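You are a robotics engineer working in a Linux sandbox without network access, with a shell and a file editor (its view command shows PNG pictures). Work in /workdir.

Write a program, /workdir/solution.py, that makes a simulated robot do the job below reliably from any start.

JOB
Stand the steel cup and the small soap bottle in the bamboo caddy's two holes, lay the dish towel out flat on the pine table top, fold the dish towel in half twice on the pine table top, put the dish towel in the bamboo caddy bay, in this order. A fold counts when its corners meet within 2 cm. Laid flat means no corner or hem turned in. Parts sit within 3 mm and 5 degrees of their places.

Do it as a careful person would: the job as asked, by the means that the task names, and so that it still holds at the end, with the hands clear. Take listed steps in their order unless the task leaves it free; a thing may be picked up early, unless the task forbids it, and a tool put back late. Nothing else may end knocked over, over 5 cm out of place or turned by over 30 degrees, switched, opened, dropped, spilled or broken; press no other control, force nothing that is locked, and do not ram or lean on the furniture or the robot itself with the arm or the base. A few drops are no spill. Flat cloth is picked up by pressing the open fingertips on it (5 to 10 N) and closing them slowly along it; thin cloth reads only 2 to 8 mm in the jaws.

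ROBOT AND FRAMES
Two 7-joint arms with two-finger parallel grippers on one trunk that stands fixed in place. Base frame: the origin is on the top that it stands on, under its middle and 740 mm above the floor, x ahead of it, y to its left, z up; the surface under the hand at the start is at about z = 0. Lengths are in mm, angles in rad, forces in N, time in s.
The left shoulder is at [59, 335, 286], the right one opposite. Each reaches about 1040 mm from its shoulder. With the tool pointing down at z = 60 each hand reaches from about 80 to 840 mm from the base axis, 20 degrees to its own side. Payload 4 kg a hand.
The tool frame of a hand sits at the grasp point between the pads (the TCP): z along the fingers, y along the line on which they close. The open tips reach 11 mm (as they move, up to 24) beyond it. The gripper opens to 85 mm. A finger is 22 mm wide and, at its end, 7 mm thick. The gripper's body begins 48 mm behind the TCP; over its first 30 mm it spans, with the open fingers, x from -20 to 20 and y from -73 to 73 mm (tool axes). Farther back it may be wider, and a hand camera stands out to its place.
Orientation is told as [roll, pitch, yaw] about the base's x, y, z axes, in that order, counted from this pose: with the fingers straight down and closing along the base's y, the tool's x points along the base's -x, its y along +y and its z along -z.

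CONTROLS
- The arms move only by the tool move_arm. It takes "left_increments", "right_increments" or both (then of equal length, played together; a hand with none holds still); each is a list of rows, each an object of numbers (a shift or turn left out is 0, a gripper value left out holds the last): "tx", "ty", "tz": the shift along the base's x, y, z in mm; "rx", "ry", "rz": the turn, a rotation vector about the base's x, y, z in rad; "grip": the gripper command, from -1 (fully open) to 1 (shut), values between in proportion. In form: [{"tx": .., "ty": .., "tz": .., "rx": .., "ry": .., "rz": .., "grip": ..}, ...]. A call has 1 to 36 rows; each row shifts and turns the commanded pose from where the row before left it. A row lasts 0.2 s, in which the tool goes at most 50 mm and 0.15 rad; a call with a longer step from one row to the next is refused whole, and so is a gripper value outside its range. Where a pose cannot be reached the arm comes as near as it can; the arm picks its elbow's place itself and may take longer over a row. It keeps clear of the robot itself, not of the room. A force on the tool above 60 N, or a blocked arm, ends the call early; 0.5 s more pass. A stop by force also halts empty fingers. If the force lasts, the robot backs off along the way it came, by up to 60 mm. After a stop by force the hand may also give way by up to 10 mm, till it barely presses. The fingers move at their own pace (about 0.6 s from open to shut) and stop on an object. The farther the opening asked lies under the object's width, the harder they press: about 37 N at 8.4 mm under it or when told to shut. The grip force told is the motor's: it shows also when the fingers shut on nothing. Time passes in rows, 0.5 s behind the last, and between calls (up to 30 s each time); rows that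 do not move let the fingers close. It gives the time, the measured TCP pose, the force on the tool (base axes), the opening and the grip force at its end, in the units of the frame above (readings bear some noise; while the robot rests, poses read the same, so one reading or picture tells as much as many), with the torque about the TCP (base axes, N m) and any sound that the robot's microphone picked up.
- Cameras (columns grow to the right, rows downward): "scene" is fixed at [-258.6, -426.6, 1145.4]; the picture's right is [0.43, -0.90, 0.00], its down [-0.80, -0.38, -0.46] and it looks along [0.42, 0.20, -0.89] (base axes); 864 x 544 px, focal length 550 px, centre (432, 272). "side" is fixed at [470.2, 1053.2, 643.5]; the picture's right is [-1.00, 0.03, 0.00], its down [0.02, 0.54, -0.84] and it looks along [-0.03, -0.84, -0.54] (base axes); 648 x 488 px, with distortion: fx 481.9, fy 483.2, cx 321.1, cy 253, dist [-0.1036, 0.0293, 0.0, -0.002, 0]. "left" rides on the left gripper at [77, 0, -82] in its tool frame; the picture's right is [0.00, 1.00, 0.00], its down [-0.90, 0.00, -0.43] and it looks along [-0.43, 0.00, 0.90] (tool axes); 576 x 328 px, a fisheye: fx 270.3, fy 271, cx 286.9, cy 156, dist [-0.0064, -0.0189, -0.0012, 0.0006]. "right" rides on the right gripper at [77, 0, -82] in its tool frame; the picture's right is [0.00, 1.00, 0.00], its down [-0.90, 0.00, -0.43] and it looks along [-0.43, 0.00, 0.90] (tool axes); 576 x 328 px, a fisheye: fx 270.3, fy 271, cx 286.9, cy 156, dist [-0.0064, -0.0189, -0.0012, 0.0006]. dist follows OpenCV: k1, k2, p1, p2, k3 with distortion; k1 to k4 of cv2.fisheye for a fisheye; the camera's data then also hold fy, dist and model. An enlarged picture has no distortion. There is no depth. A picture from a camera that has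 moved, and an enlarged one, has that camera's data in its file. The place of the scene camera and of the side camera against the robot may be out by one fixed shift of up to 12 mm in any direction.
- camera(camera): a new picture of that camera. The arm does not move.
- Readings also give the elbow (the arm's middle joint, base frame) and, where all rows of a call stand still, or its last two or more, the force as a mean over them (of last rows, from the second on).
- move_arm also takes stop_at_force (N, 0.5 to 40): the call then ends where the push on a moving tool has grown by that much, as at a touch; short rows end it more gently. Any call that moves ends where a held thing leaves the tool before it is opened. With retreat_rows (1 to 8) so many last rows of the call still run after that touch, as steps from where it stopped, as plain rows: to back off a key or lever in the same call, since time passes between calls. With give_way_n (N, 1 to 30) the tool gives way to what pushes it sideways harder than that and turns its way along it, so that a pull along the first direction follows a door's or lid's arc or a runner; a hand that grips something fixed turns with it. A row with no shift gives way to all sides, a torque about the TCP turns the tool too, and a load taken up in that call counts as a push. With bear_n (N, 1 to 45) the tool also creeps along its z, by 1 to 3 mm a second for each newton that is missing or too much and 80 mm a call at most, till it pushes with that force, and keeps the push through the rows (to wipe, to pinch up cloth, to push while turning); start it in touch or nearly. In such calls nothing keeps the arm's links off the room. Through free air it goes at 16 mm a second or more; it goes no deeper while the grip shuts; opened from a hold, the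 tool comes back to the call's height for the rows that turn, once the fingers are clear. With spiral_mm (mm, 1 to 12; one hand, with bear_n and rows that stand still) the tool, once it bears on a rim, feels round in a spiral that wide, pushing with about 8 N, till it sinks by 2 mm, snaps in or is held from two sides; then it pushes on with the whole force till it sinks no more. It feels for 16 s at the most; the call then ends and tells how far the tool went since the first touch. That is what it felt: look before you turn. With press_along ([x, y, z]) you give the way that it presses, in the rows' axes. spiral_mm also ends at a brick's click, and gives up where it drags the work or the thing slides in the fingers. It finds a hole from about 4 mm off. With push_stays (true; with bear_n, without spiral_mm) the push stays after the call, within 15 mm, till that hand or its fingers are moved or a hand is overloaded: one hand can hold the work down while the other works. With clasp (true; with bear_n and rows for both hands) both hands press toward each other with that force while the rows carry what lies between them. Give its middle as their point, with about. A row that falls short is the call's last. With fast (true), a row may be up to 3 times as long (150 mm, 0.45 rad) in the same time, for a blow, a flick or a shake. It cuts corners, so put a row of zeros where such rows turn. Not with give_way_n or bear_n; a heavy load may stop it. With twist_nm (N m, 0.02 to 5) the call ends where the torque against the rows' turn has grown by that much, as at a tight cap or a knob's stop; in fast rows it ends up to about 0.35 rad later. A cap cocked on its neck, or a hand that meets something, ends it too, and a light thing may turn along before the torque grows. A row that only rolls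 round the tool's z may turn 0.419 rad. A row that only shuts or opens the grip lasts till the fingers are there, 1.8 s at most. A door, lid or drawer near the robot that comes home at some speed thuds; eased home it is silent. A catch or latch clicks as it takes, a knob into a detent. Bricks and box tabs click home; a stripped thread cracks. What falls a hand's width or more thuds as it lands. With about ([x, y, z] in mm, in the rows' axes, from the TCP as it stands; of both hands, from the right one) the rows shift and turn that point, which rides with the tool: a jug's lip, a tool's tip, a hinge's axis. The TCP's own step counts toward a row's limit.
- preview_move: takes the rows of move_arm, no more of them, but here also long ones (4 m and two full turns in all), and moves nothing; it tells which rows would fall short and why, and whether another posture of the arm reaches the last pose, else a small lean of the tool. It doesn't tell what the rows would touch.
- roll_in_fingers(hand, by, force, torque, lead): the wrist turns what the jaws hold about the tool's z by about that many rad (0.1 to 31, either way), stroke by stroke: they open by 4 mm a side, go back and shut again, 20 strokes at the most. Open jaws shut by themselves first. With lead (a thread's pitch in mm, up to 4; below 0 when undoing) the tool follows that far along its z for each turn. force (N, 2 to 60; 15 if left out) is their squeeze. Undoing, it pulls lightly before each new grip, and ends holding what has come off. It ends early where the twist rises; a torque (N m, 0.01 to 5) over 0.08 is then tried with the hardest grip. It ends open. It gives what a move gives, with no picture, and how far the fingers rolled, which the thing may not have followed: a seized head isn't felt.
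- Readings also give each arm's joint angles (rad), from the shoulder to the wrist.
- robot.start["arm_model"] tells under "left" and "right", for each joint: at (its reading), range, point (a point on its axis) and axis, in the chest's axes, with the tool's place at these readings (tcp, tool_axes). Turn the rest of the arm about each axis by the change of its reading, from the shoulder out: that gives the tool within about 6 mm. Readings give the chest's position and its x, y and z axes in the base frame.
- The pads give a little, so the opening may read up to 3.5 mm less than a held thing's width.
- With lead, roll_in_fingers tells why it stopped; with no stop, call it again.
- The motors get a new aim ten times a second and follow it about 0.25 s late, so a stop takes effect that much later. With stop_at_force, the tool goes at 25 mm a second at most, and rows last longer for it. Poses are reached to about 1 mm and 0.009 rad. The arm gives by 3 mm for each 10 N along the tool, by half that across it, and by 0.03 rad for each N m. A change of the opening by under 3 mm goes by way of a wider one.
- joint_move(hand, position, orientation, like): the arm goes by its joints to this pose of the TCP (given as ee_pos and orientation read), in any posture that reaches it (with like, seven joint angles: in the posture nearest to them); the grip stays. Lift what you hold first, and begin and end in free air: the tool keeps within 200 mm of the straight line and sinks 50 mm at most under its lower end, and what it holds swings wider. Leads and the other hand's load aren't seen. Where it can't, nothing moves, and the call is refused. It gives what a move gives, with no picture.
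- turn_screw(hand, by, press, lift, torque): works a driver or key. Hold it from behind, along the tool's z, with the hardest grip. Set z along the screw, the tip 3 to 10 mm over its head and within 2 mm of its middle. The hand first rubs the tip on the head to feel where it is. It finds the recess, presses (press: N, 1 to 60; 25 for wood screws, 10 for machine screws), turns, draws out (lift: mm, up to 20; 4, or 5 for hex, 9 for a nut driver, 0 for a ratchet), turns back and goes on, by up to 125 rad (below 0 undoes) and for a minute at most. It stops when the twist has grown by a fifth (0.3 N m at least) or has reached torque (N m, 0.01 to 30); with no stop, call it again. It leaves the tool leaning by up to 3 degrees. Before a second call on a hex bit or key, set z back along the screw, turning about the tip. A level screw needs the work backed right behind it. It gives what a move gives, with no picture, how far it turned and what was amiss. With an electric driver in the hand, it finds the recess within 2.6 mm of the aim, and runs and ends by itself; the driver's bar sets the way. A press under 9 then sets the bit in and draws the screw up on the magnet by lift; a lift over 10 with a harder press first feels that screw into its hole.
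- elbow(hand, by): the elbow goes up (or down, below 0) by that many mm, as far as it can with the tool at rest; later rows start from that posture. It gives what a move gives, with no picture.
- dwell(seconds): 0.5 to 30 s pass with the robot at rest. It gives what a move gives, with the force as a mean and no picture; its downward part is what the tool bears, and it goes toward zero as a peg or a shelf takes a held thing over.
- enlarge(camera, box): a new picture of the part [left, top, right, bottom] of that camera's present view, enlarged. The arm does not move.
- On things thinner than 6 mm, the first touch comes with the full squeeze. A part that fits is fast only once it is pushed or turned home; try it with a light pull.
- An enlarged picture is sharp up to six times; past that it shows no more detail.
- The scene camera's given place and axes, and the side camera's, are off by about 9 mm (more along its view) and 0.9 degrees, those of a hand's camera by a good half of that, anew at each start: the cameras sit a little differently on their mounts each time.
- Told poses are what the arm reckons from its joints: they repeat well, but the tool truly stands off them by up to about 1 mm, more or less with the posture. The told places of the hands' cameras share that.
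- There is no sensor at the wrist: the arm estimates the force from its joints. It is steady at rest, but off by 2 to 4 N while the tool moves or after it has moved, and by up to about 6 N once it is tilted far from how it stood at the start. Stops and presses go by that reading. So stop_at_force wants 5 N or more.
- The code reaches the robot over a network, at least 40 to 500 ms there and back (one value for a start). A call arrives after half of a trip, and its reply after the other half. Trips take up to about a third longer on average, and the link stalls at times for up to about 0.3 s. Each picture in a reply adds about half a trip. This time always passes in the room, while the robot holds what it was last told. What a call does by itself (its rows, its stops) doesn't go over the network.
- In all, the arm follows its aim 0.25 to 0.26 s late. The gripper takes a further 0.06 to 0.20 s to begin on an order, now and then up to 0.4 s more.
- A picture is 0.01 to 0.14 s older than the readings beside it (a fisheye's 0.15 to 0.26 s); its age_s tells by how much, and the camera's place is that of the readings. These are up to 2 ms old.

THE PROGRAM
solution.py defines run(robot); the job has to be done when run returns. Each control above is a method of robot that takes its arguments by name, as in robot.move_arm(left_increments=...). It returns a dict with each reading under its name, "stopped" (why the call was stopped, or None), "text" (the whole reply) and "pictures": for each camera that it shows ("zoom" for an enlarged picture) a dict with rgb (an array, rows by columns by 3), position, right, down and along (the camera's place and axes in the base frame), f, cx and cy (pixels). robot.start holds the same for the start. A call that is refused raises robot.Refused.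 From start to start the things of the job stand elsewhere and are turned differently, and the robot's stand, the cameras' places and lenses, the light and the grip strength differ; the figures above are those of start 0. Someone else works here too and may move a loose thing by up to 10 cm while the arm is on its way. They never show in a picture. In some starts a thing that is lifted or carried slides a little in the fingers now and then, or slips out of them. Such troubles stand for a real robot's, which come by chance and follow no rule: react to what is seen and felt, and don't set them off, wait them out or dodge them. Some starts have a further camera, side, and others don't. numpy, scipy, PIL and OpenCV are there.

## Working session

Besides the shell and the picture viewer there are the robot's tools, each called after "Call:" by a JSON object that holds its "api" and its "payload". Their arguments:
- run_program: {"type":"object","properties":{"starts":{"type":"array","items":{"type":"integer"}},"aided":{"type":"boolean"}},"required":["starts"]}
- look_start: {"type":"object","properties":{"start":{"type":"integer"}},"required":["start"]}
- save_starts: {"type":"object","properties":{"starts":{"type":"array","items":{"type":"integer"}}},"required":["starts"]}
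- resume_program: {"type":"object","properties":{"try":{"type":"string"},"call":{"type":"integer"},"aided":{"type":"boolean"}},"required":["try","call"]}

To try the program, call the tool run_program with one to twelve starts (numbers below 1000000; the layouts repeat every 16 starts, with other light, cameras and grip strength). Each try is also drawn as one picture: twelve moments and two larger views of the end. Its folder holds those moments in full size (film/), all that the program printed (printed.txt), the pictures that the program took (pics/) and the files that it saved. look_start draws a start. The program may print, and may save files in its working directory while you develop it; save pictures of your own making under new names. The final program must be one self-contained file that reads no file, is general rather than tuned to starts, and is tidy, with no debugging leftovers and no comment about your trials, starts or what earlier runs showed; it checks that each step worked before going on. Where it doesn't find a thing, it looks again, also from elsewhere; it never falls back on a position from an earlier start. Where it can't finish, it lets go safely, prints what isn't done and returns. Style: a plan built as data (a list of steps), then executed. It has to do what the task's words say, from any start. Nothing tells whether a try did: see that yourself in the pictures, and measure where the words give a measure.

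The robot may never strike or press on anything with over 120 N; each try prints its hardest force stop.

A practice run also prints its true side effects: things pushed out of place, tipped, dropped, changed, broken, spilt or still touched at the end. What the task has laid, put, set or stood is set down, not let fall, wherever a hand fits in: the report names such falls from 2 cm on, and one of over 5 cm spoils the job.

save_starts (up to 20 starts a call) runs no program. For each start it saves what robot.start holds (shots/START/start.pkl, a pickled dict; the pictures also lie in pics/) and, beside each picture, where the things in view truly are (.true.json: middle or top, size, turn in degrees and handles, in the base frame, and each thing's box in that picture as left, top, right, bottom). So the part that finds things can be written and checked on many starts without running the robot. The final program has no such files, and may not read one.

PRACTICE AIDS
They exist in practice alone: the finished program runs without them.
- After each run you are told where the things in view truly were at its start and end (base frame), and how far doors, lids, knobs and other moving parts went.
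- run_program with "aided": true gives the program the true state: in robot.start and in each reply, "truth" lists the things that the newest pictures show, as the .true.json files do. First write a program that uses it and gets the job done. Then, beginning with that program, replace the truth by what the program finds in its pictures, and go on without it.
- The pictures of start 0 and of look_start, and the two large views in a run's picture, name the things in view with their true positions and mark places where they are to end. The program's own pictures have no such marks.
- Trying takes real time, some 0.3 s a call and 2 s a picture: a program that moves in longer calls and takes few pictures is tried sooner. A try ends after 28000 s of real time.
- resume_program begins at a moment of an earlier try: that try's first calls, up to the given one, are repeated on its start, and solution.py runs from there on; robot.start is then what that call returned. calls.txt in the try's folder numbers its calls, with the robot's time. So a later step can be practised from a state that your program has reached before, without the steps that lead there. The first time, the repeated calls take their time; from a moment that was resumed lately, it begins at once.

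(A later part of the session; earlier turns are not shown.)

```bash
cd /workdir; cat dev/p8_fold.py; echo ------------------; sed -n '/^def sloping/,$p' dev/p8_v2.py
```

```text
# ---------------------------------------------------------------- folding the towel

SPINE_INSET, END_INSET = 31.0, 74.0
SPINE_BITE, END_BITE = Bite(22, 44), Bite(50, 58, 3, 1)
DOUBLING = ((240, 160), (240, 145), (130, 105), (60, 62), (0, 8))


def fills(cloth, length, width, slack):
    """Whether the towel's outline is a rectangle of about this size."""
    sides = cloth.box()[1:3]
    return np.abs(np.subtract(sides, (length, width))).max() < slack and cloth.area > 0.85 * length * width


def is_strip(cloth):
    return fills(cloth, TOWEL_LENGTH + 8, TOWEL_WIDTH / 2 + 8, 28)


def is_packet(cloth):
    return fills(cloth, TOWEL_LENGTH / 2 + 8, TOWEL_WIDTH / 2 + 8, 24)


def square_to(a, b, side):
    """The direction square to the line between two corners that points to this side."""
    normal = across(unit(b.p - a.p))
    return normal * np.sign(normal @ side)


def folding(pinch, goal, outward, lean):
    """Poses that carry a pinched edge over and lay it on an edge that faces `outward`."""
    way, half = unit(goal - pinch.edge), dist(goal, pinch.edge) / 2
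    end, top = goal - (pinch.bite.depth - V["over2"]) * outward, 0.88 * (half - pinch.bite.depth)
    marks = ((pinch.middle() + 8 * way, 22, 0), (goal - half * way, top, 0.5), (end - 45 * way, 64, 0.9),
             (end - 14 * way, 34, 1), (end, 14, 1))
    return [tips_at(xy, height, tipped(pinch.turned(share * outward + (1 - share) * pinch.inward), way, share * lean))
            for xy, height, share in marks]


class Folder:
    """Folds the towel along its length by hanging it from its middle line, then lays the right end on the left one."""

    def __init__(self, hands):
        self.hands, self.body = hands, hands.body

    def pinch_spine(self, doubling):
        """Pinches both ends of the towel's middle line; gives the poses by which each hand is to double it."""
        hands = self.hands
        ends = hands.survey().spine(SPINE_INSET)
        ahead, plans = across(unit(ends[1] - ends[0])), {}
        hands.park("left")
        for hand, end in zip(HANDS, ends):
            plans[hand] = hands.plan(hand, ((pinch, doubling(pinch)) for pinch in pinches(hand, end, ahead, SPINE_BITE, SQUARE)))
            if not plans[hand]:
                raise Trouble("the towel's middle is out of reach")
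            hands.set_on(*plans[hand], stripes=True)
        hands.close(*(pinch for pinch, _ in plans.values()))
        return {hand: doubling(pinch) for hand, (pinch, _) in plans.items()}

    def doubling(self, pinch):
        """Poses that lift a pinched line till the halves hang from it, and draw them out together."""
        line, R = pinch.middle(), grip_frame(pinch.heading, pinch.lean)
        end = np.array([self.hands.home[0] + 265, line[1]])
        return [tips_at(line, z, R) for z in (30, 155)] + [tips_at(end - back * AHEAD, z, R) for back, z in DOUBLING]

    def once(self):
        hands, body = self.hands, self.body
        paths = self.pinch_spine(self.doubling)
        watch("grip1", "left")  # dev
        body.move({hand: path[1:3] for hand, path in paths.items()}, stride=20, rest=2)
        hands.check_holds(HANDS)
        body.move({hand: path[3:] for hand, path in paths.items()}, stride=14, rest=1)
        hands.spot = hands.home + [200, 0]
        hands.draw_out(HANDS, 24)

    def twice(self):
        hands, body, hand = self.hands, self.body, "left"
        cloth = hands.survey()
        left, right = zip(*cloth.sides())
        inward, outward = square_to(*right, LEFT), square_to(*left, LEFT)
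        edge, goal = (cloth.edge_at(hems.p + V["inset2"] * unit(fold.p - hems.p) - 20 * out, out)
                      for (hems, fold), out in ((right, -inward), (left, outward)))
        hands.park(other_hand(hand), 130)
        plan = hands.plan(hand, ((pinch, folding(pinch, goal, outward, lean), lean)
                                 for lean, pinch in product((0.0, -0.3), pinches(hand, edge, inward, V["bite2"]))))
        if not plan:
            raise Trouble("the towel's end is out of reach")
        pinch, _, lean = plan
        shift = hands.set_on(*plan[:2])
        hands.close(pinch)
        watch("grip2", hand)  # dev
        body.move({hand: folding(pinch, goal + shift, outward, lean)[:3]}, stride=16, rest=2)
        slid = cloth.shift_to(Cloth([hands.eyes.picture(hand)], body.room), goal, 90, 34)
        watch("mid", hand, slid, shift.round())  # dev
        goal = goal + (shift if slid is None or not slid.any() else slid)
        body.move({hand: folding(pinch, goal, outward, lean)[3:]}, stride=14, rest=1)
        watch("land2", hand)  # dev
        hands.spot = goal - TOWEL_LENGTH / 4 * outward
        hands.release([hand], [hand], (END_BITE.depth + 18) * outward, 11)


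# ---------------------------------------------------------------- putting the towel in the bay

TWIST_GAP, SCOOP_SLOPE, SCOOP_GAP, SCOOP_DEPTH, ANCHOR_INSET = 80.0, 0.6, 40.0, 30.0, 90.0
INTO_BAY = ((200, 52, 0.6), (80, 60, 0.7), (10, 60, 0.9), (-45, 52, 1.1), (-58, 36, 1.15), (-52, 16, 1.1))


def sloping(xy, z, heading, inward, slope, gap=0.0):
    """The pose that has the fingers sloping down in a direction, and the lower one's tip over a point."""
    R = tipped(grip_frame(heading), inward, np.pi / 2 - slope)
    return tips_at(xy + gap / 2 * np.sin(slope) * inward, z, R, gap)


class Stower:
    """Turns the folded towel to lie like the bay, takes it by its folded side and draws it over the caddy's rim."""

    def __init__(self, hands):
        self.hands, self.body, self.site = hands, hands.body, hands.site

    def turn_round(self):
        """Turns the folded towel on the table, under the open fingertips, so that its folded side faces the caddy."""
        hands, body, hand = self.hands, self.body, "left"
        middle, _, _, along = hands.survey().box()
        caddy = self.site.caddy
        spin, goal = wrap(caddy.yaw + np.pi - bearing(along)), caddy.place(BAY_MIDDLE + [0, 400])

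        def ways():
            for heading in sorted(np.arange(-np.pi, np.pi, np.pi / 4) + bearing(along), key=lambda h: abs(wrap(h + spin / 2))):
                press = [tips_at(middle + k * (goal - middle), 4 * LAYER, grip_frame(heading + k * spin), TWIST_GAP)
                         for k in (0, 0.5, 1)]
                yield [press[0].shifted(RISE * UP, FULL_GAP), press[0]], with_rise(press[1:])

        hands.park(other_hand(hand))
        plan = body.choose(hand, ways(), 12)
        if not plan:
            raise Trouble("the folded towel is out of reach")
        body.reach(hand, *plan)
        turning = densify([plan[0][1], *plan[1][:2]], 8, 0.07)
        hands.touch(hand, plan[0][1].shifted(-4 * LAYER * UP, TWIST_GAP))
        body.play({hand: [STILL] * 2 + [{**row_between(a, b), "tz": 0.0} for a, b in zip(turning, turning[1:])]}, bear_n=6)
        hands.spot = goal
        hands.rise([hand])

    def scooping(self, fold, inward, heading):
        return [sloping(fold + depth * inward, z, heading, inward, SCOOP_SLOPE, SCOOP_GAP)
                for depth, z in ((-25, 70), (-15, 0), (V["scoop"], 0))]

    def drawing(self, inward, heading):
        """Poses that take the held fold over the rim and lay it down in the bay."""
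        caddy = self.site.caddy
        back = across(toward(caddy.yaw))
        heading += wrap(bearing(back) - bearing(inward))
        return [sloping(caddy.place(BAY_MIDDLE + [0, v]), z, heading, back, slope) for v, z, slope in INTO_BAY]

    def anchor(self, hand, place, inward):
        """Holds the towel down with the shut fingers."""
        def ways():
            for tilt, heading in product((0.3, 0.15, 0.45), (0.0, 0.6, -0.6, np.pi)):
                R = tipped(grip_frame(heading), -inward, tilt)
                yield [tips_at(place, 90, R), tips_at(place, 0, R)], ()

        plan = self.body.choose(hand, ways(), 10)
        if not plan:
            raise Trouble("the towel is out of reach")
        self.body.reach(hand, plan[0])
        self.hands.touch(hand, plan[0][1])

    def scoop(self, hand, fold, inward, heading):
        """Slides the lower finger under the fold and closes the upper one on it."""
        body = self.body
        _, down, under = self.scooping(fold, inward, heading)
        self.hands.touch(hand, down)
        lift = (body.pose(hand).p[2] + 0.8 - down.p[2]) * UP
        body.move({hand: [down.shifted(lift), under.shifted(lift)]}, stride=3, rest=1)
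        watch("under", hand)  # dev
        body.move({hand: [sloping(fold + V["scoop"] * inward, 3, heading, inward, SCOOP_SLOPE, gap).shifted(lift, gap)
                          for gap in np.linspace(SCOOP_GAP, 0, 7)[1:]]}, rest=3)
        note("scooped", body.gap(hand))  # dev
        self.hands.check_holds([hand])

    def stow(self):
        hands, body, hand = self.hands, self.body, "right"
        hands.park("left")
        self.site.inspect_caddy()
        cloth = hands.survey()
        middle, _, _, along = cloth.box()
        inward = across(along * np.sign(along @ AHEAD))
        fold = cloth.edge_at(middle, -inward)
        body.target = "caddy"
        hands.park(hand)
        self.anchor("left", fold + ANCHOR_INSET * inward, inward)
        headings = sorted(wrap(bearing(inward) + np.array([-0.5, 0.5]) * np.pi), key=abs)
        plan = body.choose(hand, ((self.scooping(fold, inward, heading)[:1],
                                   self.scooping(fold, inward, heading)[1:] + self.drawing(inward, heading), heading)
                                  for heading in headings), 8)
        if not plan:
            raise Trouble("the towel's fold is out of reach")
        body.reach(hand, *plan[:2])
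        self.scoop(hand, fold, inward, plan[2])
        watch("grip3", hand)  # dev
        hands.rise(["left"])
        path = self.drawing(inward, plan[2])
        body.move({hand: [body.pose(hand).shifted(at(-15 * inward, 20)), *path[:2]]}, stride=12)
        watch("rim", hand)  # dev
        hands.check_holds([hand])
        body.move({hand: path[2:]}, stride=9, rest=1)
        watch("in", hand)  # dev
        hands.draw_out([hand], 20)
        body.target, hands.spot = None, self.site.caddy.place(BAY_MIDDLE)
------------------
def sloping(xy, z, heading, inward, slope, gap=0.0):
    """The pose that has the fingers sloping down in a direction, and the lower one's tip over a point."""
    R = tipped(grip_frame(heading), inward, np.pi / 2 - slope)
    return tips_at(xy + gap / 2 * np.sin(slope) * inward, z, R, gap)


class Stower:
    """Takes the folded towel by its last fold and draws it over the caddy's rim, so that its layers trail together."""

    def __init__(self, hands):
        self.hands, self.body, self.site = hands, hands.body, hands.site

    def scooping(self, fold, inward, heading):
        return [sloping(fold + depth * inward, z, heading, inward, SCOOP_SLOPE, SCOOP_GAP)
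                for depth, z in ((-25, 70), (-15, 0), (V["scoop"], 0))]

    def drawing(self, inward, heading, aside):
        """Poses that take the held fold into the bay, and the open fingers out of it."""
        caddy = self.site.caddy
        back = across(toward(caddy.yaw))
        heading += wrap(bearing(back) - bearing(inward))
        poses = [sloping(caddy.place(BAY_MIDDLE + [aside, v]), z, heading, back, slope) for v, z, slope in INTO_BAY]
        out = poses[-1].shifted(-45 * poses[-1].R[:, 2], 20)
        return [*poses, out, out.shifted(30 * UP, FULL_GAP)]

    def anchor(self, hand, place, inward):
        """Holds the towel down with the shut fingers."""
        def ways():
            for tilt, heading in product((0.3, 0.15, 0.45), (0.0, 0.6, -0.6, np.pi)):
                R = tipped(grip_frame(heading), -inward, tilt)
                yield [tips_at(place, 90, R), tips_at(place, 0, R)], ()

        plan = self.body.choose(hand, ways(), 10)
        if not plan:
            raise Trouble("the towel is out of reach")
        self.body.reach(hand, plan[0])
        self.hands.touch(hand, plan[0][1])

    def scoop(self, hand, fold, inward, heading):
        """Slides the lower finger under the fold and closes the upper one on it."""
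        body = self.body
        _, down, under = self.scooping(fold, inward, heading)
        self.hands.touch(hand, down)
        lift = (body.pose(hand).p[2] + 0.8 - down.p[2]) * UP
        body.move({hand: [down.shifted(lift), under.shifted(lift)]}, stride=3, rest=1)
        watch("under", hand)  # dev
        body.move({hand: [sloping(fold + V["scoop"] * inward, 3, heading, inward, SCOOP_SLOPE, gap).shifted(lift, gap)
                          for gap in np.linspace(SCOOP_GAP, 0, 7)[1:]]}, rest=3)
        note("scooped", body.gap(hand))  # dev
        self.hands.check_holds([hand])

    def stow(self):
        hands, body, hand = self.hands, self.body, "right"
        hands.park("left")
        self.site.inspect_caddy()
        cloth = hands.survey()
        middle, _, _, outward = cloth.box()
        fold, inward = cloth.edge_at(middle, outward), -outward
        body.target = "caddy"
        hands.park(hand)
        self.anchor("left", fold + ANCHOR_INSET * inward, inward)
        headings = sorted(wrap(bearing(inward) + np.array([-0.5, 0.5]) * np.pi), key=abs)
        plan = body.choose(hand, ((self.scooping(fold, inward, heading)[:1],
                                   self.scooping(fold, inward, heading)[1:] + self.drawing(inward, heading, aside), heading, aside)
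                                  for heading, aside in product(headings, (0, 20, 36, -20))), 8)
        if not plan:
            raise Trouble("the towel's fold is out of reach")
        body.reach(hand, *plan[:2])
        self.scoop(hand, fold, inward, plan[2])
        hands.rise(["left"])
        path = self.drawing(inward, *plan[2:])
        body.move({hand: [body.pose(hand).shifted(at(15 * outward, 20)), *path[:2]]}, stride=12)
        watch("rim", hand)  # dev
        body.move({hand: path[2:-2]}, stride=9, rest=1)
        watch("in", hand)  # dev
        body.play({hand: [{"grip": grip_for(gap)} for gap in (10, 16, 20)]})
        body.move({hand: path[-2:]}, stride=10)
        body.target, hands.spot = None, self.site.caddy.place(BAY_MIDDLE)
```

```bash
cd /workdir; cat dev/p2_view.py dev/p3_find.py
```

```text
# ---------------------------------------------------------------- cameras

CAMERA_PLACE = np.array([76.8, 0.0, -81.6])
CAMERA_TILT = 0.4455
CAMERA_AXES = np.array([[0, 1, 0], [-np.cos(CAMERA_TILT), 0, -np.sin(CAMERA_TILT)],
                        [-np.sin(CAMERA_TILT), 0, np.cos(CAMERA_TILT)]])


class View:
    """A picture and its camera; `offset` is the camera's shift and turn on its mount."""

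    def __init__(self, picture, offset=None, gap=None):
        self.rgb = np.asarray(picture["rgb"], np.float32)
        self.focal = np.array([picture["f"], picture.get("fy", picture["f"])])
        self.centre = np.array([picture["cx"], picture["cy"]]) - 0.5
        self.model, self.lens = picture.get("model"), picture.get("dist")
        axes = np.array([picture["right"], picture["down"], picture["along"]], float)
        self.told = np.array(picture["position"], float), Rotation.from_matrix(axes).as_matrix()
        self.gap = gap
        self.mount(np.zeros(6) if offset is None else offset)

    def mount(self, offset):
        position, axes = self.told
        self.position, self.axes = position + offset[:3] @ axes, turn(offset[3:]) @ axes

    def from_tool(self, points):
        position, axes = self.told
        return position + (points - CAMERA_PLACE) @ CAMERA_AXES.T @ axes

    def pixels(self, points):
        local = (points - self.position) @ self.axes.T
        flat = local[..., :2] / np.maximum(local[..., 2:], 1e-3)
        radius = np.maximum(np.linalg.norm(flat, axis=-1, keepdims=True), 1e-9)
        if self.model == "fisheye":
            angle = np.minimum(np.arctan(radius), 1.3)
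            flat = flat / radius * angle * np.polyval([*self.lens[::-1], 1], angle ** 2)
            flat = np.where(angle < 1.02, flat, 9.0)
        elif self.model == "radial":
            flat = flat * np.polyval([self.lens[1], self.lens[0], 1], np.minimum(radius, 1.2) ** 2)
        return self.centre + self.focal * flat

    def rays(self, pixels):
        flat = (np.asarray(pixels, float) - self.centre) / self.focal
        if self.model == "fisheye":
            radius = np.maximum(np.linalg.norm(flat, axis=-1, keepdims=True), 1e-9)
            angle = radius
            for _ in range(5):
                angle = radius / np.polyval([*self.lens[::-1], 1], angle ** 2)
            flat = flat / radius * np.tan(np.minimum(angle, 1.4))
        return unit(np.concatenate([flat, np.ones_like(flat[..., :1])], axis=-1) @ self.axes)

    def on_level(self, pixels, z):
        rays = self.rays(pixels)
        return self.position + rays * (z - self.position[2]) / np.minimum(rays[..., 2:], -1e-3)

    def at_height(self, xy, seen_at, z):
        """Where a point that was taken to be at the height `seen_at` lies if it is at z."""
        share = (self.position[2] - z) / (self.position[2] - seen_at)
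        return self.position[:2] + (xy - self.position[:2]) * share

    def free(self):
        """The pixels that the camera's own hand does not hide."""
        mask = np.ones(self.rgb.shape[:2], np.uint8)
        if self.gap is not None:
            half = self.gap / 2
            tip = tip_reach(self.gap)
            for side in (-1, 1):
                finger = [[x * width, side * (half + y), tip + z] for x in (-1, 1) for width, y, z in
                          ((7, -1, 1), (9.5, 8, 0.5), (12, -1, -6), (12, 9, -5), (12, 16, -18), (12, -1, -42))]
                linkage = [[x, side * y, z] for x in (-22, 18) for y, z in
                           ((half + 1, tip - 36), (half + 30, tip - 34), (75, -60), (6, -75), (75, -80))]
                body = [[x, side * y, z] for x in (-38, 20) for y in (0, 32) for z in (-46, -90)]
                for part in (finger, linkage, body):
                    corners = np.clip(self.pixels(self.from_tool(np.array(part, float))), -3000, 3000)
                    cv2.fillConvexPoly(mask, cv2.convexHull(corners.astype(np.int32)), 0)
        return mask.astype(np.float32)

    def read(self, image, points):
        """The image's values at points of the room; zero outside of it."""
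        return read_pixels(image, self.pixels(points))


def read_pixels(image, pixels):
    flat = pixels.reshape(-1, 2).astype(np.float32)
    padded = np.pad(flat, ((0, 1024 - len(flat) % 1024), (0, 0))).reshape(-1, 1024, 2)
    values = cv2.remap(image, padded, None, cv2.INTER_LINEAR)
    return values.reshape(-1, *image.shape[2:])[:len(flat)].reshape(pixels.shape[:-1] + image.shape[2:])


class Grid:
    """A map of the table; rows run along x and columns along y."""

    def __init__(self, low, high, step):
        self.low, self.step = np.array(low, float), step
        self.xy = np.stack(np.meshgrid(*[np.arange(a, b, step) for a, b in zip(low, high)], indexing="ij"), axis=-1)

    def level(self, z):
        return np.concatenate([self.xy, np.full_like(self.xy[..., :1], z)], axis=-1)

    def read(self, image, xy):
        return read_pixels(image, ((xy - self.low) / self.step)[..., ::-1])

    def place(self, index):
        return self.low + np.array(index, float) * self.step

    def peak(self, score):
        index = np.unravel_index(np.argmax(score), score.shape)
        return self.place(index), float(score[index])


def blur(image, sigma):
    return cv2.GaussianBlur(image, (0, 0), sigma)


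def ramp(values, low, high):
    return np.clip((values - low) / (high - low), 0, 1).astype(np.float32)


def tints(rgb, sigma=0.8):
    """Per pixel: how yellow and how strong its colour is beside the wood's (0 and 1), and its brightness."""
    logs = np.log(blur(rgb, sigma) + 5)
    green_red, green_blue = logs[..., 1] - logs[..., 0], logs[..., 1] - logs[..., 2]
    wood = (green_red < -0.25) & (green_blue > 0.3) & (green_blue < 0.9) & (logs[..., 0] > 4.3)
    if wood.mean() < 0.02:
        usual = -0.38, 0.55, 4.7
    else:
        usual = np.median(green_red[wood]), np.median(green_blue[wood]), np.median(logs[..., 1][wood])
    return (green_red - usual[0] + 0.62 * (green_blue - usual[1]),
            (green_blue - green_red) / (usual[1] - usual[0]), np.exp(logs[..., 1] - usual[2]))


def line_points(a, b, count):
    """Points of an edge, and its direction at each."""
    a, b = np.array(a, float), np.array(b, float)
    return np.linspace(a, b, count), np.tile(unit(b - a), (count, 1))


def ring_points(middle, radius, z, count=40):
    around = toward(np.linspace(0, 2 * np.pi, count, endpoint=False)).T
    return np.c_[middle + radius * around, np.full(count, z)], np.c_[-around[:, 1], around[:, 0], np.zeros(count)]


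def join(edges):
    return tuple(np.concatenate(part) for part in zip(*edges))


def edge_normals(view, points, tangents):
    pixels = view.pixels(points)
    along = unit(view.pixels(points + 0.5 * tangents) - pixels)
    return pixels, np.stack([-along[..., 1], along[..., 0]], axis=-1)


def fit_edges(view, image, model, start, spreads, reaches, least_step, free=None):
    """Fits a model's edges to steps in an image that fall toward the right of each edge as pictured.

    Gives the model's figures and the share of its edge points that met such a step.
    """
    figures, share = np.array(start, float), 0.0
    for reach in reaches:
        pixels, normals = edge_normals(view, *model(figures))
        offsets = np.arange(-reach - 1, reach + 1.01, 0.25)
        places = pixels[:, None] + normals[:, None] * offsets[:, None]
        profile = read_pixels(image, places)
        steps = profile[:, :-8] - profile[:, 8:]
        best = np.argmax(steps * (1 - 0.3 * np.abs(offsets[4:-4]) / reach), axis=1)
        window = np.abs(np.arange(steps.shape[1]) - best[:, None]) <= 4
        top = steps[np.arange(len(best)), best]
        weights = np.maximum(steps - 0.6 * top[:, None], 0) * window + 1e-9
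        found = pixels + normals * ((weights @ offsets[4:-4]) / weights.sum(axis=1))[:, None]
        visible = read_pixels(np.ones_like(image) if free is None else free, places).min(axis=1) > 0.99
        good = visible & (top > least_step)
        if good.sum() < 8:
            return figures, 0.0

        def misses(trial):
            off = ((view.pixels(model(trial)[0]) - found) * normals).sum(axis=1)
            return np.r_[off[good], (trial - start) / spreads]

        figures = least_squares(misses, figures, loss="cauchy", f_scale=max(0.5, reach / 5), x_scale=spreads).x
        share = (np.abs(misses(figures)[:good.sum()]) < 1).sum() / max(visible.sum(), len(visible) / 2)
    return figures, share


def pad_outline(gap):
    """The edges of both open finger pads that stand out against the table, in the tool's frame."""
    edges = []
    for side in (-1, 1):
        inner, outer = side * (gap / 2 + 0.3), side * (gap / 2 + 7.5)
        for a, b, count in (([11, outer, -4], [11, outer, 5], 8),
                            ([9.2, outer - side, 10], [9.2, inner + 2 * side, 10], 10),
                            ([5, inner, 11], [-5, inner, 11], 12),
                            ([-11, inner, 3], [-11, inner, -23], 24)):
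            edges.append(line_points(*((a, b) if side < 0 else (b, a)), count))
    return join(edges)


def mount_offset(view):
    """How a hand's camera sits on its mount, from where the open fingers show; None if they do not."""
    image = np.log(np.maximum(blur(2 * view.rgb[..., 0] - view.rgb[..., 2], 0.7), 0) + 60)
    points, tangents = pad_outline(view.gap)
    points, tangents = view.from_tool(points), view.from_tool(points + tangents) - view.from_tool(points)
    view.mount(np.zeros(6))
    shifts = np.array(list(product(np.arange(-15, 15.1, 1.0), repeat=3)))
    scores = []
    for part in np.array_split(shifts, 16):
        pixels, normals = edge_normals(view, points - (part @ view.axes)[:, None], tangents)
        contrast = read_pixels(image, pixels - 2 * normals) - read_pixels(image, pixels + 2 * normals)
        scores.append(np.minimum(contrast, 0.6).mean(axis=1))

    def model(figures):
        view.mount(np.r_[figures[:3], 0, 0, figures[3]])
        return points, tangents

    start = np.r_[shifts[np.argmax(np.concatenate(scores))], 0]
    figures, share = fit_edges(view, image, model, start, np.array([8, 8, 8, 0.01]), (4, 2, 1.5), 0.12)
    return np.r_[figures[:3], 0, 0, figures[3]] if share > 0.7 else None
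# ---------------------------------------------------------------- finding the room and the rigid things

TABLE_MAP, TABLE_SIZE = ((-150, -950), (900, 800)), (793.0, 1211.0)
CADDY_HALF, CADDY_TOP, CADDY_FLOOR = np.array([168.0, 103.0]), 40.0, 6.0
BAY_MIDDLE, BAY_HALF = np.array([36.0, 0.0]), np.array([123.0, 95.0])


@dataclass(frozen=True)
class Vessel:
    """A round thing with a hole of its own, given in the caddy's axes.

    `rings` (radius, height) enclose its top, which looks dark in the mix of colours `shade`.
    """
    name: str
    radius: float
    height: float
    grip_height: float
    hole: tuple
    hole_radius: float
    rings: tuple
    shade: tuple


CUP = Vessel("steel cup", 27.5, 85.0, 70.0, (-128.0, 50.0), 28.5, ((27.5, 85.0),), (1.5, 0.0, -0.9))
BOTTLE = Vessel("soap bottle", 21.0, 118.0, 76.0, (-128.0, -45.0), 22.0,
                ((21.0, 73.0), (21.0, 80.0), (16.5, 89.0), (11.5, 107.0), (7.0, 116.5)), (0.0, 0.6, 0.4))


@dataclass
class Caddy:
    middle: np.ndarray
    yaw: float

    def place(self, local):
        axis = toward(self.yaw)
        return self.middle + np.asarray(local, float) @ np.array([axis, across(axis)])

    def outline(self, empty):
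        """The rims of the empty holes and the edges of the top, each with its darker side on the right."""
        edges = []
        for vessel in empty:
            points, tangents = ring_points(self.place(vessel.hole), vessel.hole_radius, CADDY_TOP)
            edges.append((points, -tangents))
        corners = self.place(CADDY_HALF * [[1, 1], [-1, 1], [-1, -1], [1, -1], [1, 1]])
        for a, b in zip(corners, corners[1:]):
            edges.append(line_points(at(a + 0.03 * (b - a), CADDY_TOP), at(b - 0.03 * (b - a), CADDY_TOP), 20))
        return join(edges)


def wall_shade(yellow, strength):
    return ramp(yellow, 0.12, 0.18) * ramp(strength, 0.6, 0.45)


def find_walls(views):
    """Where the table meets the wall ahead and the wall on the right; None for one that does not show."""
    grid = Grid(*TABLE_MAP, 4.0)
    ahead, beside = 0, 0
    for view, weight in views:
        yellow, strength, _ = tints(view.rgb)
        wood = view.read(ramp(strength, 0.5, 0.7) * ramp(yellow, 0.2, 0.14) * view.free(), grid.level(0))
        wall = view.read(wall_shade(yellow, strength) * view.free(), grid.level(0))
        for cells in (1, 2, 4, 7):
            ahead = ahead + weight * (np.roll(wood, cells, 0) * np.roll(wall, -cells, 0)).sum(axis=1)
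            beside = beside + weight * (np.roll(wood, -cells, 1) * np.roll(wall, cells, 1)).sum(axis=0)
    ahead, beside = ndimage.gaussian_filter1d(ahead, 1), ndimage.gaussian_filter1d(beside, 1)
    corner = grid.place([np.argmax(ahead), np.argmax(beside)])
    return [float(c) if votes.max() > 12 else None for c, votes in zip(corner, (ahead, beside))]


def find_caddy(views, yaw=None):
    """The caddy's rough place from its paler wood and its two dark holes, near a yaw if one is given; or None."""
    grid = Grid(*TABLE_MAP, 6.0)
    pale, dark, seen = np.zeros((3,) + grid.xy.shape[:2], np.float32)
    for view in views:
        yellow, strength, bright = tints(view.rgb)
        wood = view.read(ramp(strength, 0.5, 0.65) * ramp(yellow, 0.3, 0.2) * view.free(), grid.level(CADDY_TOP))
        light = view.read(np.log(bright), grid.level(CADDY_TOP))
        around = blur(light * wood, 4) / (blur(wood, 4) + 1e-3)
        pale += wood * view.read(2 * ramp(yellow, 0.02, 0.07) - 1, grid.level(CADDY_TOP))
        dark += wood * np.clip((around - light) / 0.25, -1, 1)
        seen += wood
    pale, dark = pale / np.maximum(seen, 1), dark / np.maximum(seen, 1)
    offsets = Grid((-222, -222), (223, 223), grid.step).xy
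    best = (0.0, None)
    for yaw in np.radians(np.arange(0, 360, 5)) if yaw is None else yaw + np.radians(np.arange(-60, 61, 5)):
        local = offsets @ np.array([toward(yaw), across(toward(yaw))]).T
        out = (np.abs(local) - CADDY_HALF).max(axis=-1)
        shape = np.where(out < 0, 0.4 + 0.6 * (out > -30), -1.0 * (out < 30))
        holes = sum(np.linalg.norm(local - v.hole, axis=-1) < v.hole_radius for v in (CUP, BOTTLE))
        score = (cv2.filter2D(pale, -1, shape / np.abs(shape).sum(), borderType=cv2.BORDER_CONSTANT)
                 + cv2.filter2D(dark, -1, 0.5 * holes / holes.sum(), borderType=cv2.BORDER_CONSTANT))
        middle, value = grid.peak(score)
        if value > best[0]:
            best = (value, Caddy(middle, float(wrap(yaw))))
    return best[1] if best[0] > 0.45 else None


def fit_caddy(view, rough, empty):
    """The caddy's exact place from its edges, or None if they are not where they should be."""
    image = np.log(blur(view.rgb[..., 1], 0.7) + 10)
    figures, share = fit_edges(view, image, lambda f: Caddy(f[:2], f[2]).outline(empty),
                               np.r_[rough.middle, rough.yaw], np.array([30, 30, 0.2]), (14, 7, 3, 1.5), 0.06, view.free())
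    return Caddy(figures[:2], float(figures[2])) if share > 0.55 else None


def disc(radius, step, inner=-1.0):
    reach = np.ceil(radius / step) * step
    away = np.linalg.norm(Grid((-reach, -reach), (reach + 1, reach + 1), step).xy, axis=-1)
    kernel = (away <= radius) & (away > inner)
    return kernel / kernel.sum()


def top_outline(view, vessel, place, foot):
    """The outline of a standing vessel's top as a camera sees it, with the top on its right."""
    points = np.concatenate([ring_points(place, radius, foot + z, 60)[0] for radius, z in vessel.rings])
    pixels = view.pixels(points)
    hull = cv2.convexHull(pixels.astype(np.float32), returnPoints=False)[:, 0]
    hull = np.r_[hull, hull[0]]
    along = np.r_[0, np.cumsum(np.linalg.norm(np.diff(pixels[hull], axis=0), axis=1))]
    marks = np.linspace(0, along[-1], 48, endpoint=False)
    points = np.stack([np.interp(marks, along, axis) for axis in points[hull].T], axis=1)
    return points, unit(np.roll(points, -1, axis=0) - np.roll(points, 1, axis=0))


def fit_vessel(view, vessel, rough, reach, foot=0.0):
    """The exact place of a vessel that stands near the rough one; None if it does not show there."""
    shade = np.log(blur(view.rgb, 0.7) + 4) @ np.float32(vessel.shade)
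    points, tangents = top_outline(view, vessel, rough, foot)
    shifts = Grid((-reach, -reach), (reach + 1, reach + 1), 0.75).level(0).reshape(-1, 3)
    pixels, normals = edge_normals(view, points + shifts[:, None], tangents)
    inner, outer = (read_pixels(shade, pixels + side * normals) for side in (3, -3))
    score = (ramp(outer - inner, 0.05, 0.55) * read_pixels(view.free(), pixels)).mean(axis=1)
    near = np.linalg.norm(shifts - shifts[np.argmax(score)], axis=1) < 3
    return rough + np.average(shifts[near, :2], axis=0, weights=score[near] ** 12) if score.max() > 0.65 else None


def find_vessel(view, vessel, room):
    """Where the cup or the bottle stands on the table; None if it does not show."""
    grid = Grid((room.back - TABLE_SIZE[0], room.right), (room.back, room.right + TABLE_SIZE[1]), 3.0)
    yellow, strength, bright = tints(view.rgb)
    free = view.free()

    def share(image, z, radius, inner=-1.0):
        return cv2.filter2D(view.read(image * free, grid.level(z)), -1, disc(radius, grid.step, inner))

    if vessel is CUP:
        steel = ramp(strength, 0.55, 0.35) * (1 - wall_shade(yellow, strength))
        score = (share(steel, vessel.height, 24) * np.sqrt(np.abs(share(ramp(bright, 0.9, 0.65), vessel.height, 24)))
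                 * share(1 - steel, vessel.height, 42, 32))
    else:
        amber = ramp(strength - 2 * yellow, 1.4, 1.7)
        score = (share(ramp(bright, 0.5, 0.35) * (1 - amber), vessel.height - 5, 8)
                 * np.minimum(share(amber, 82, 20, 12) / 0.45, 1))
    score = blur(score, 1.0)
    for _ in range(3):
        rough, value = grid.peak(score)
        place = fit_vessel(view, vessel, rough, 14) if value > 0.25 else None
        if place is not None:
            return place
        score[np.linalg.norm(grid.xy - rough, axis=-1) < 30] = 0
    return None
```

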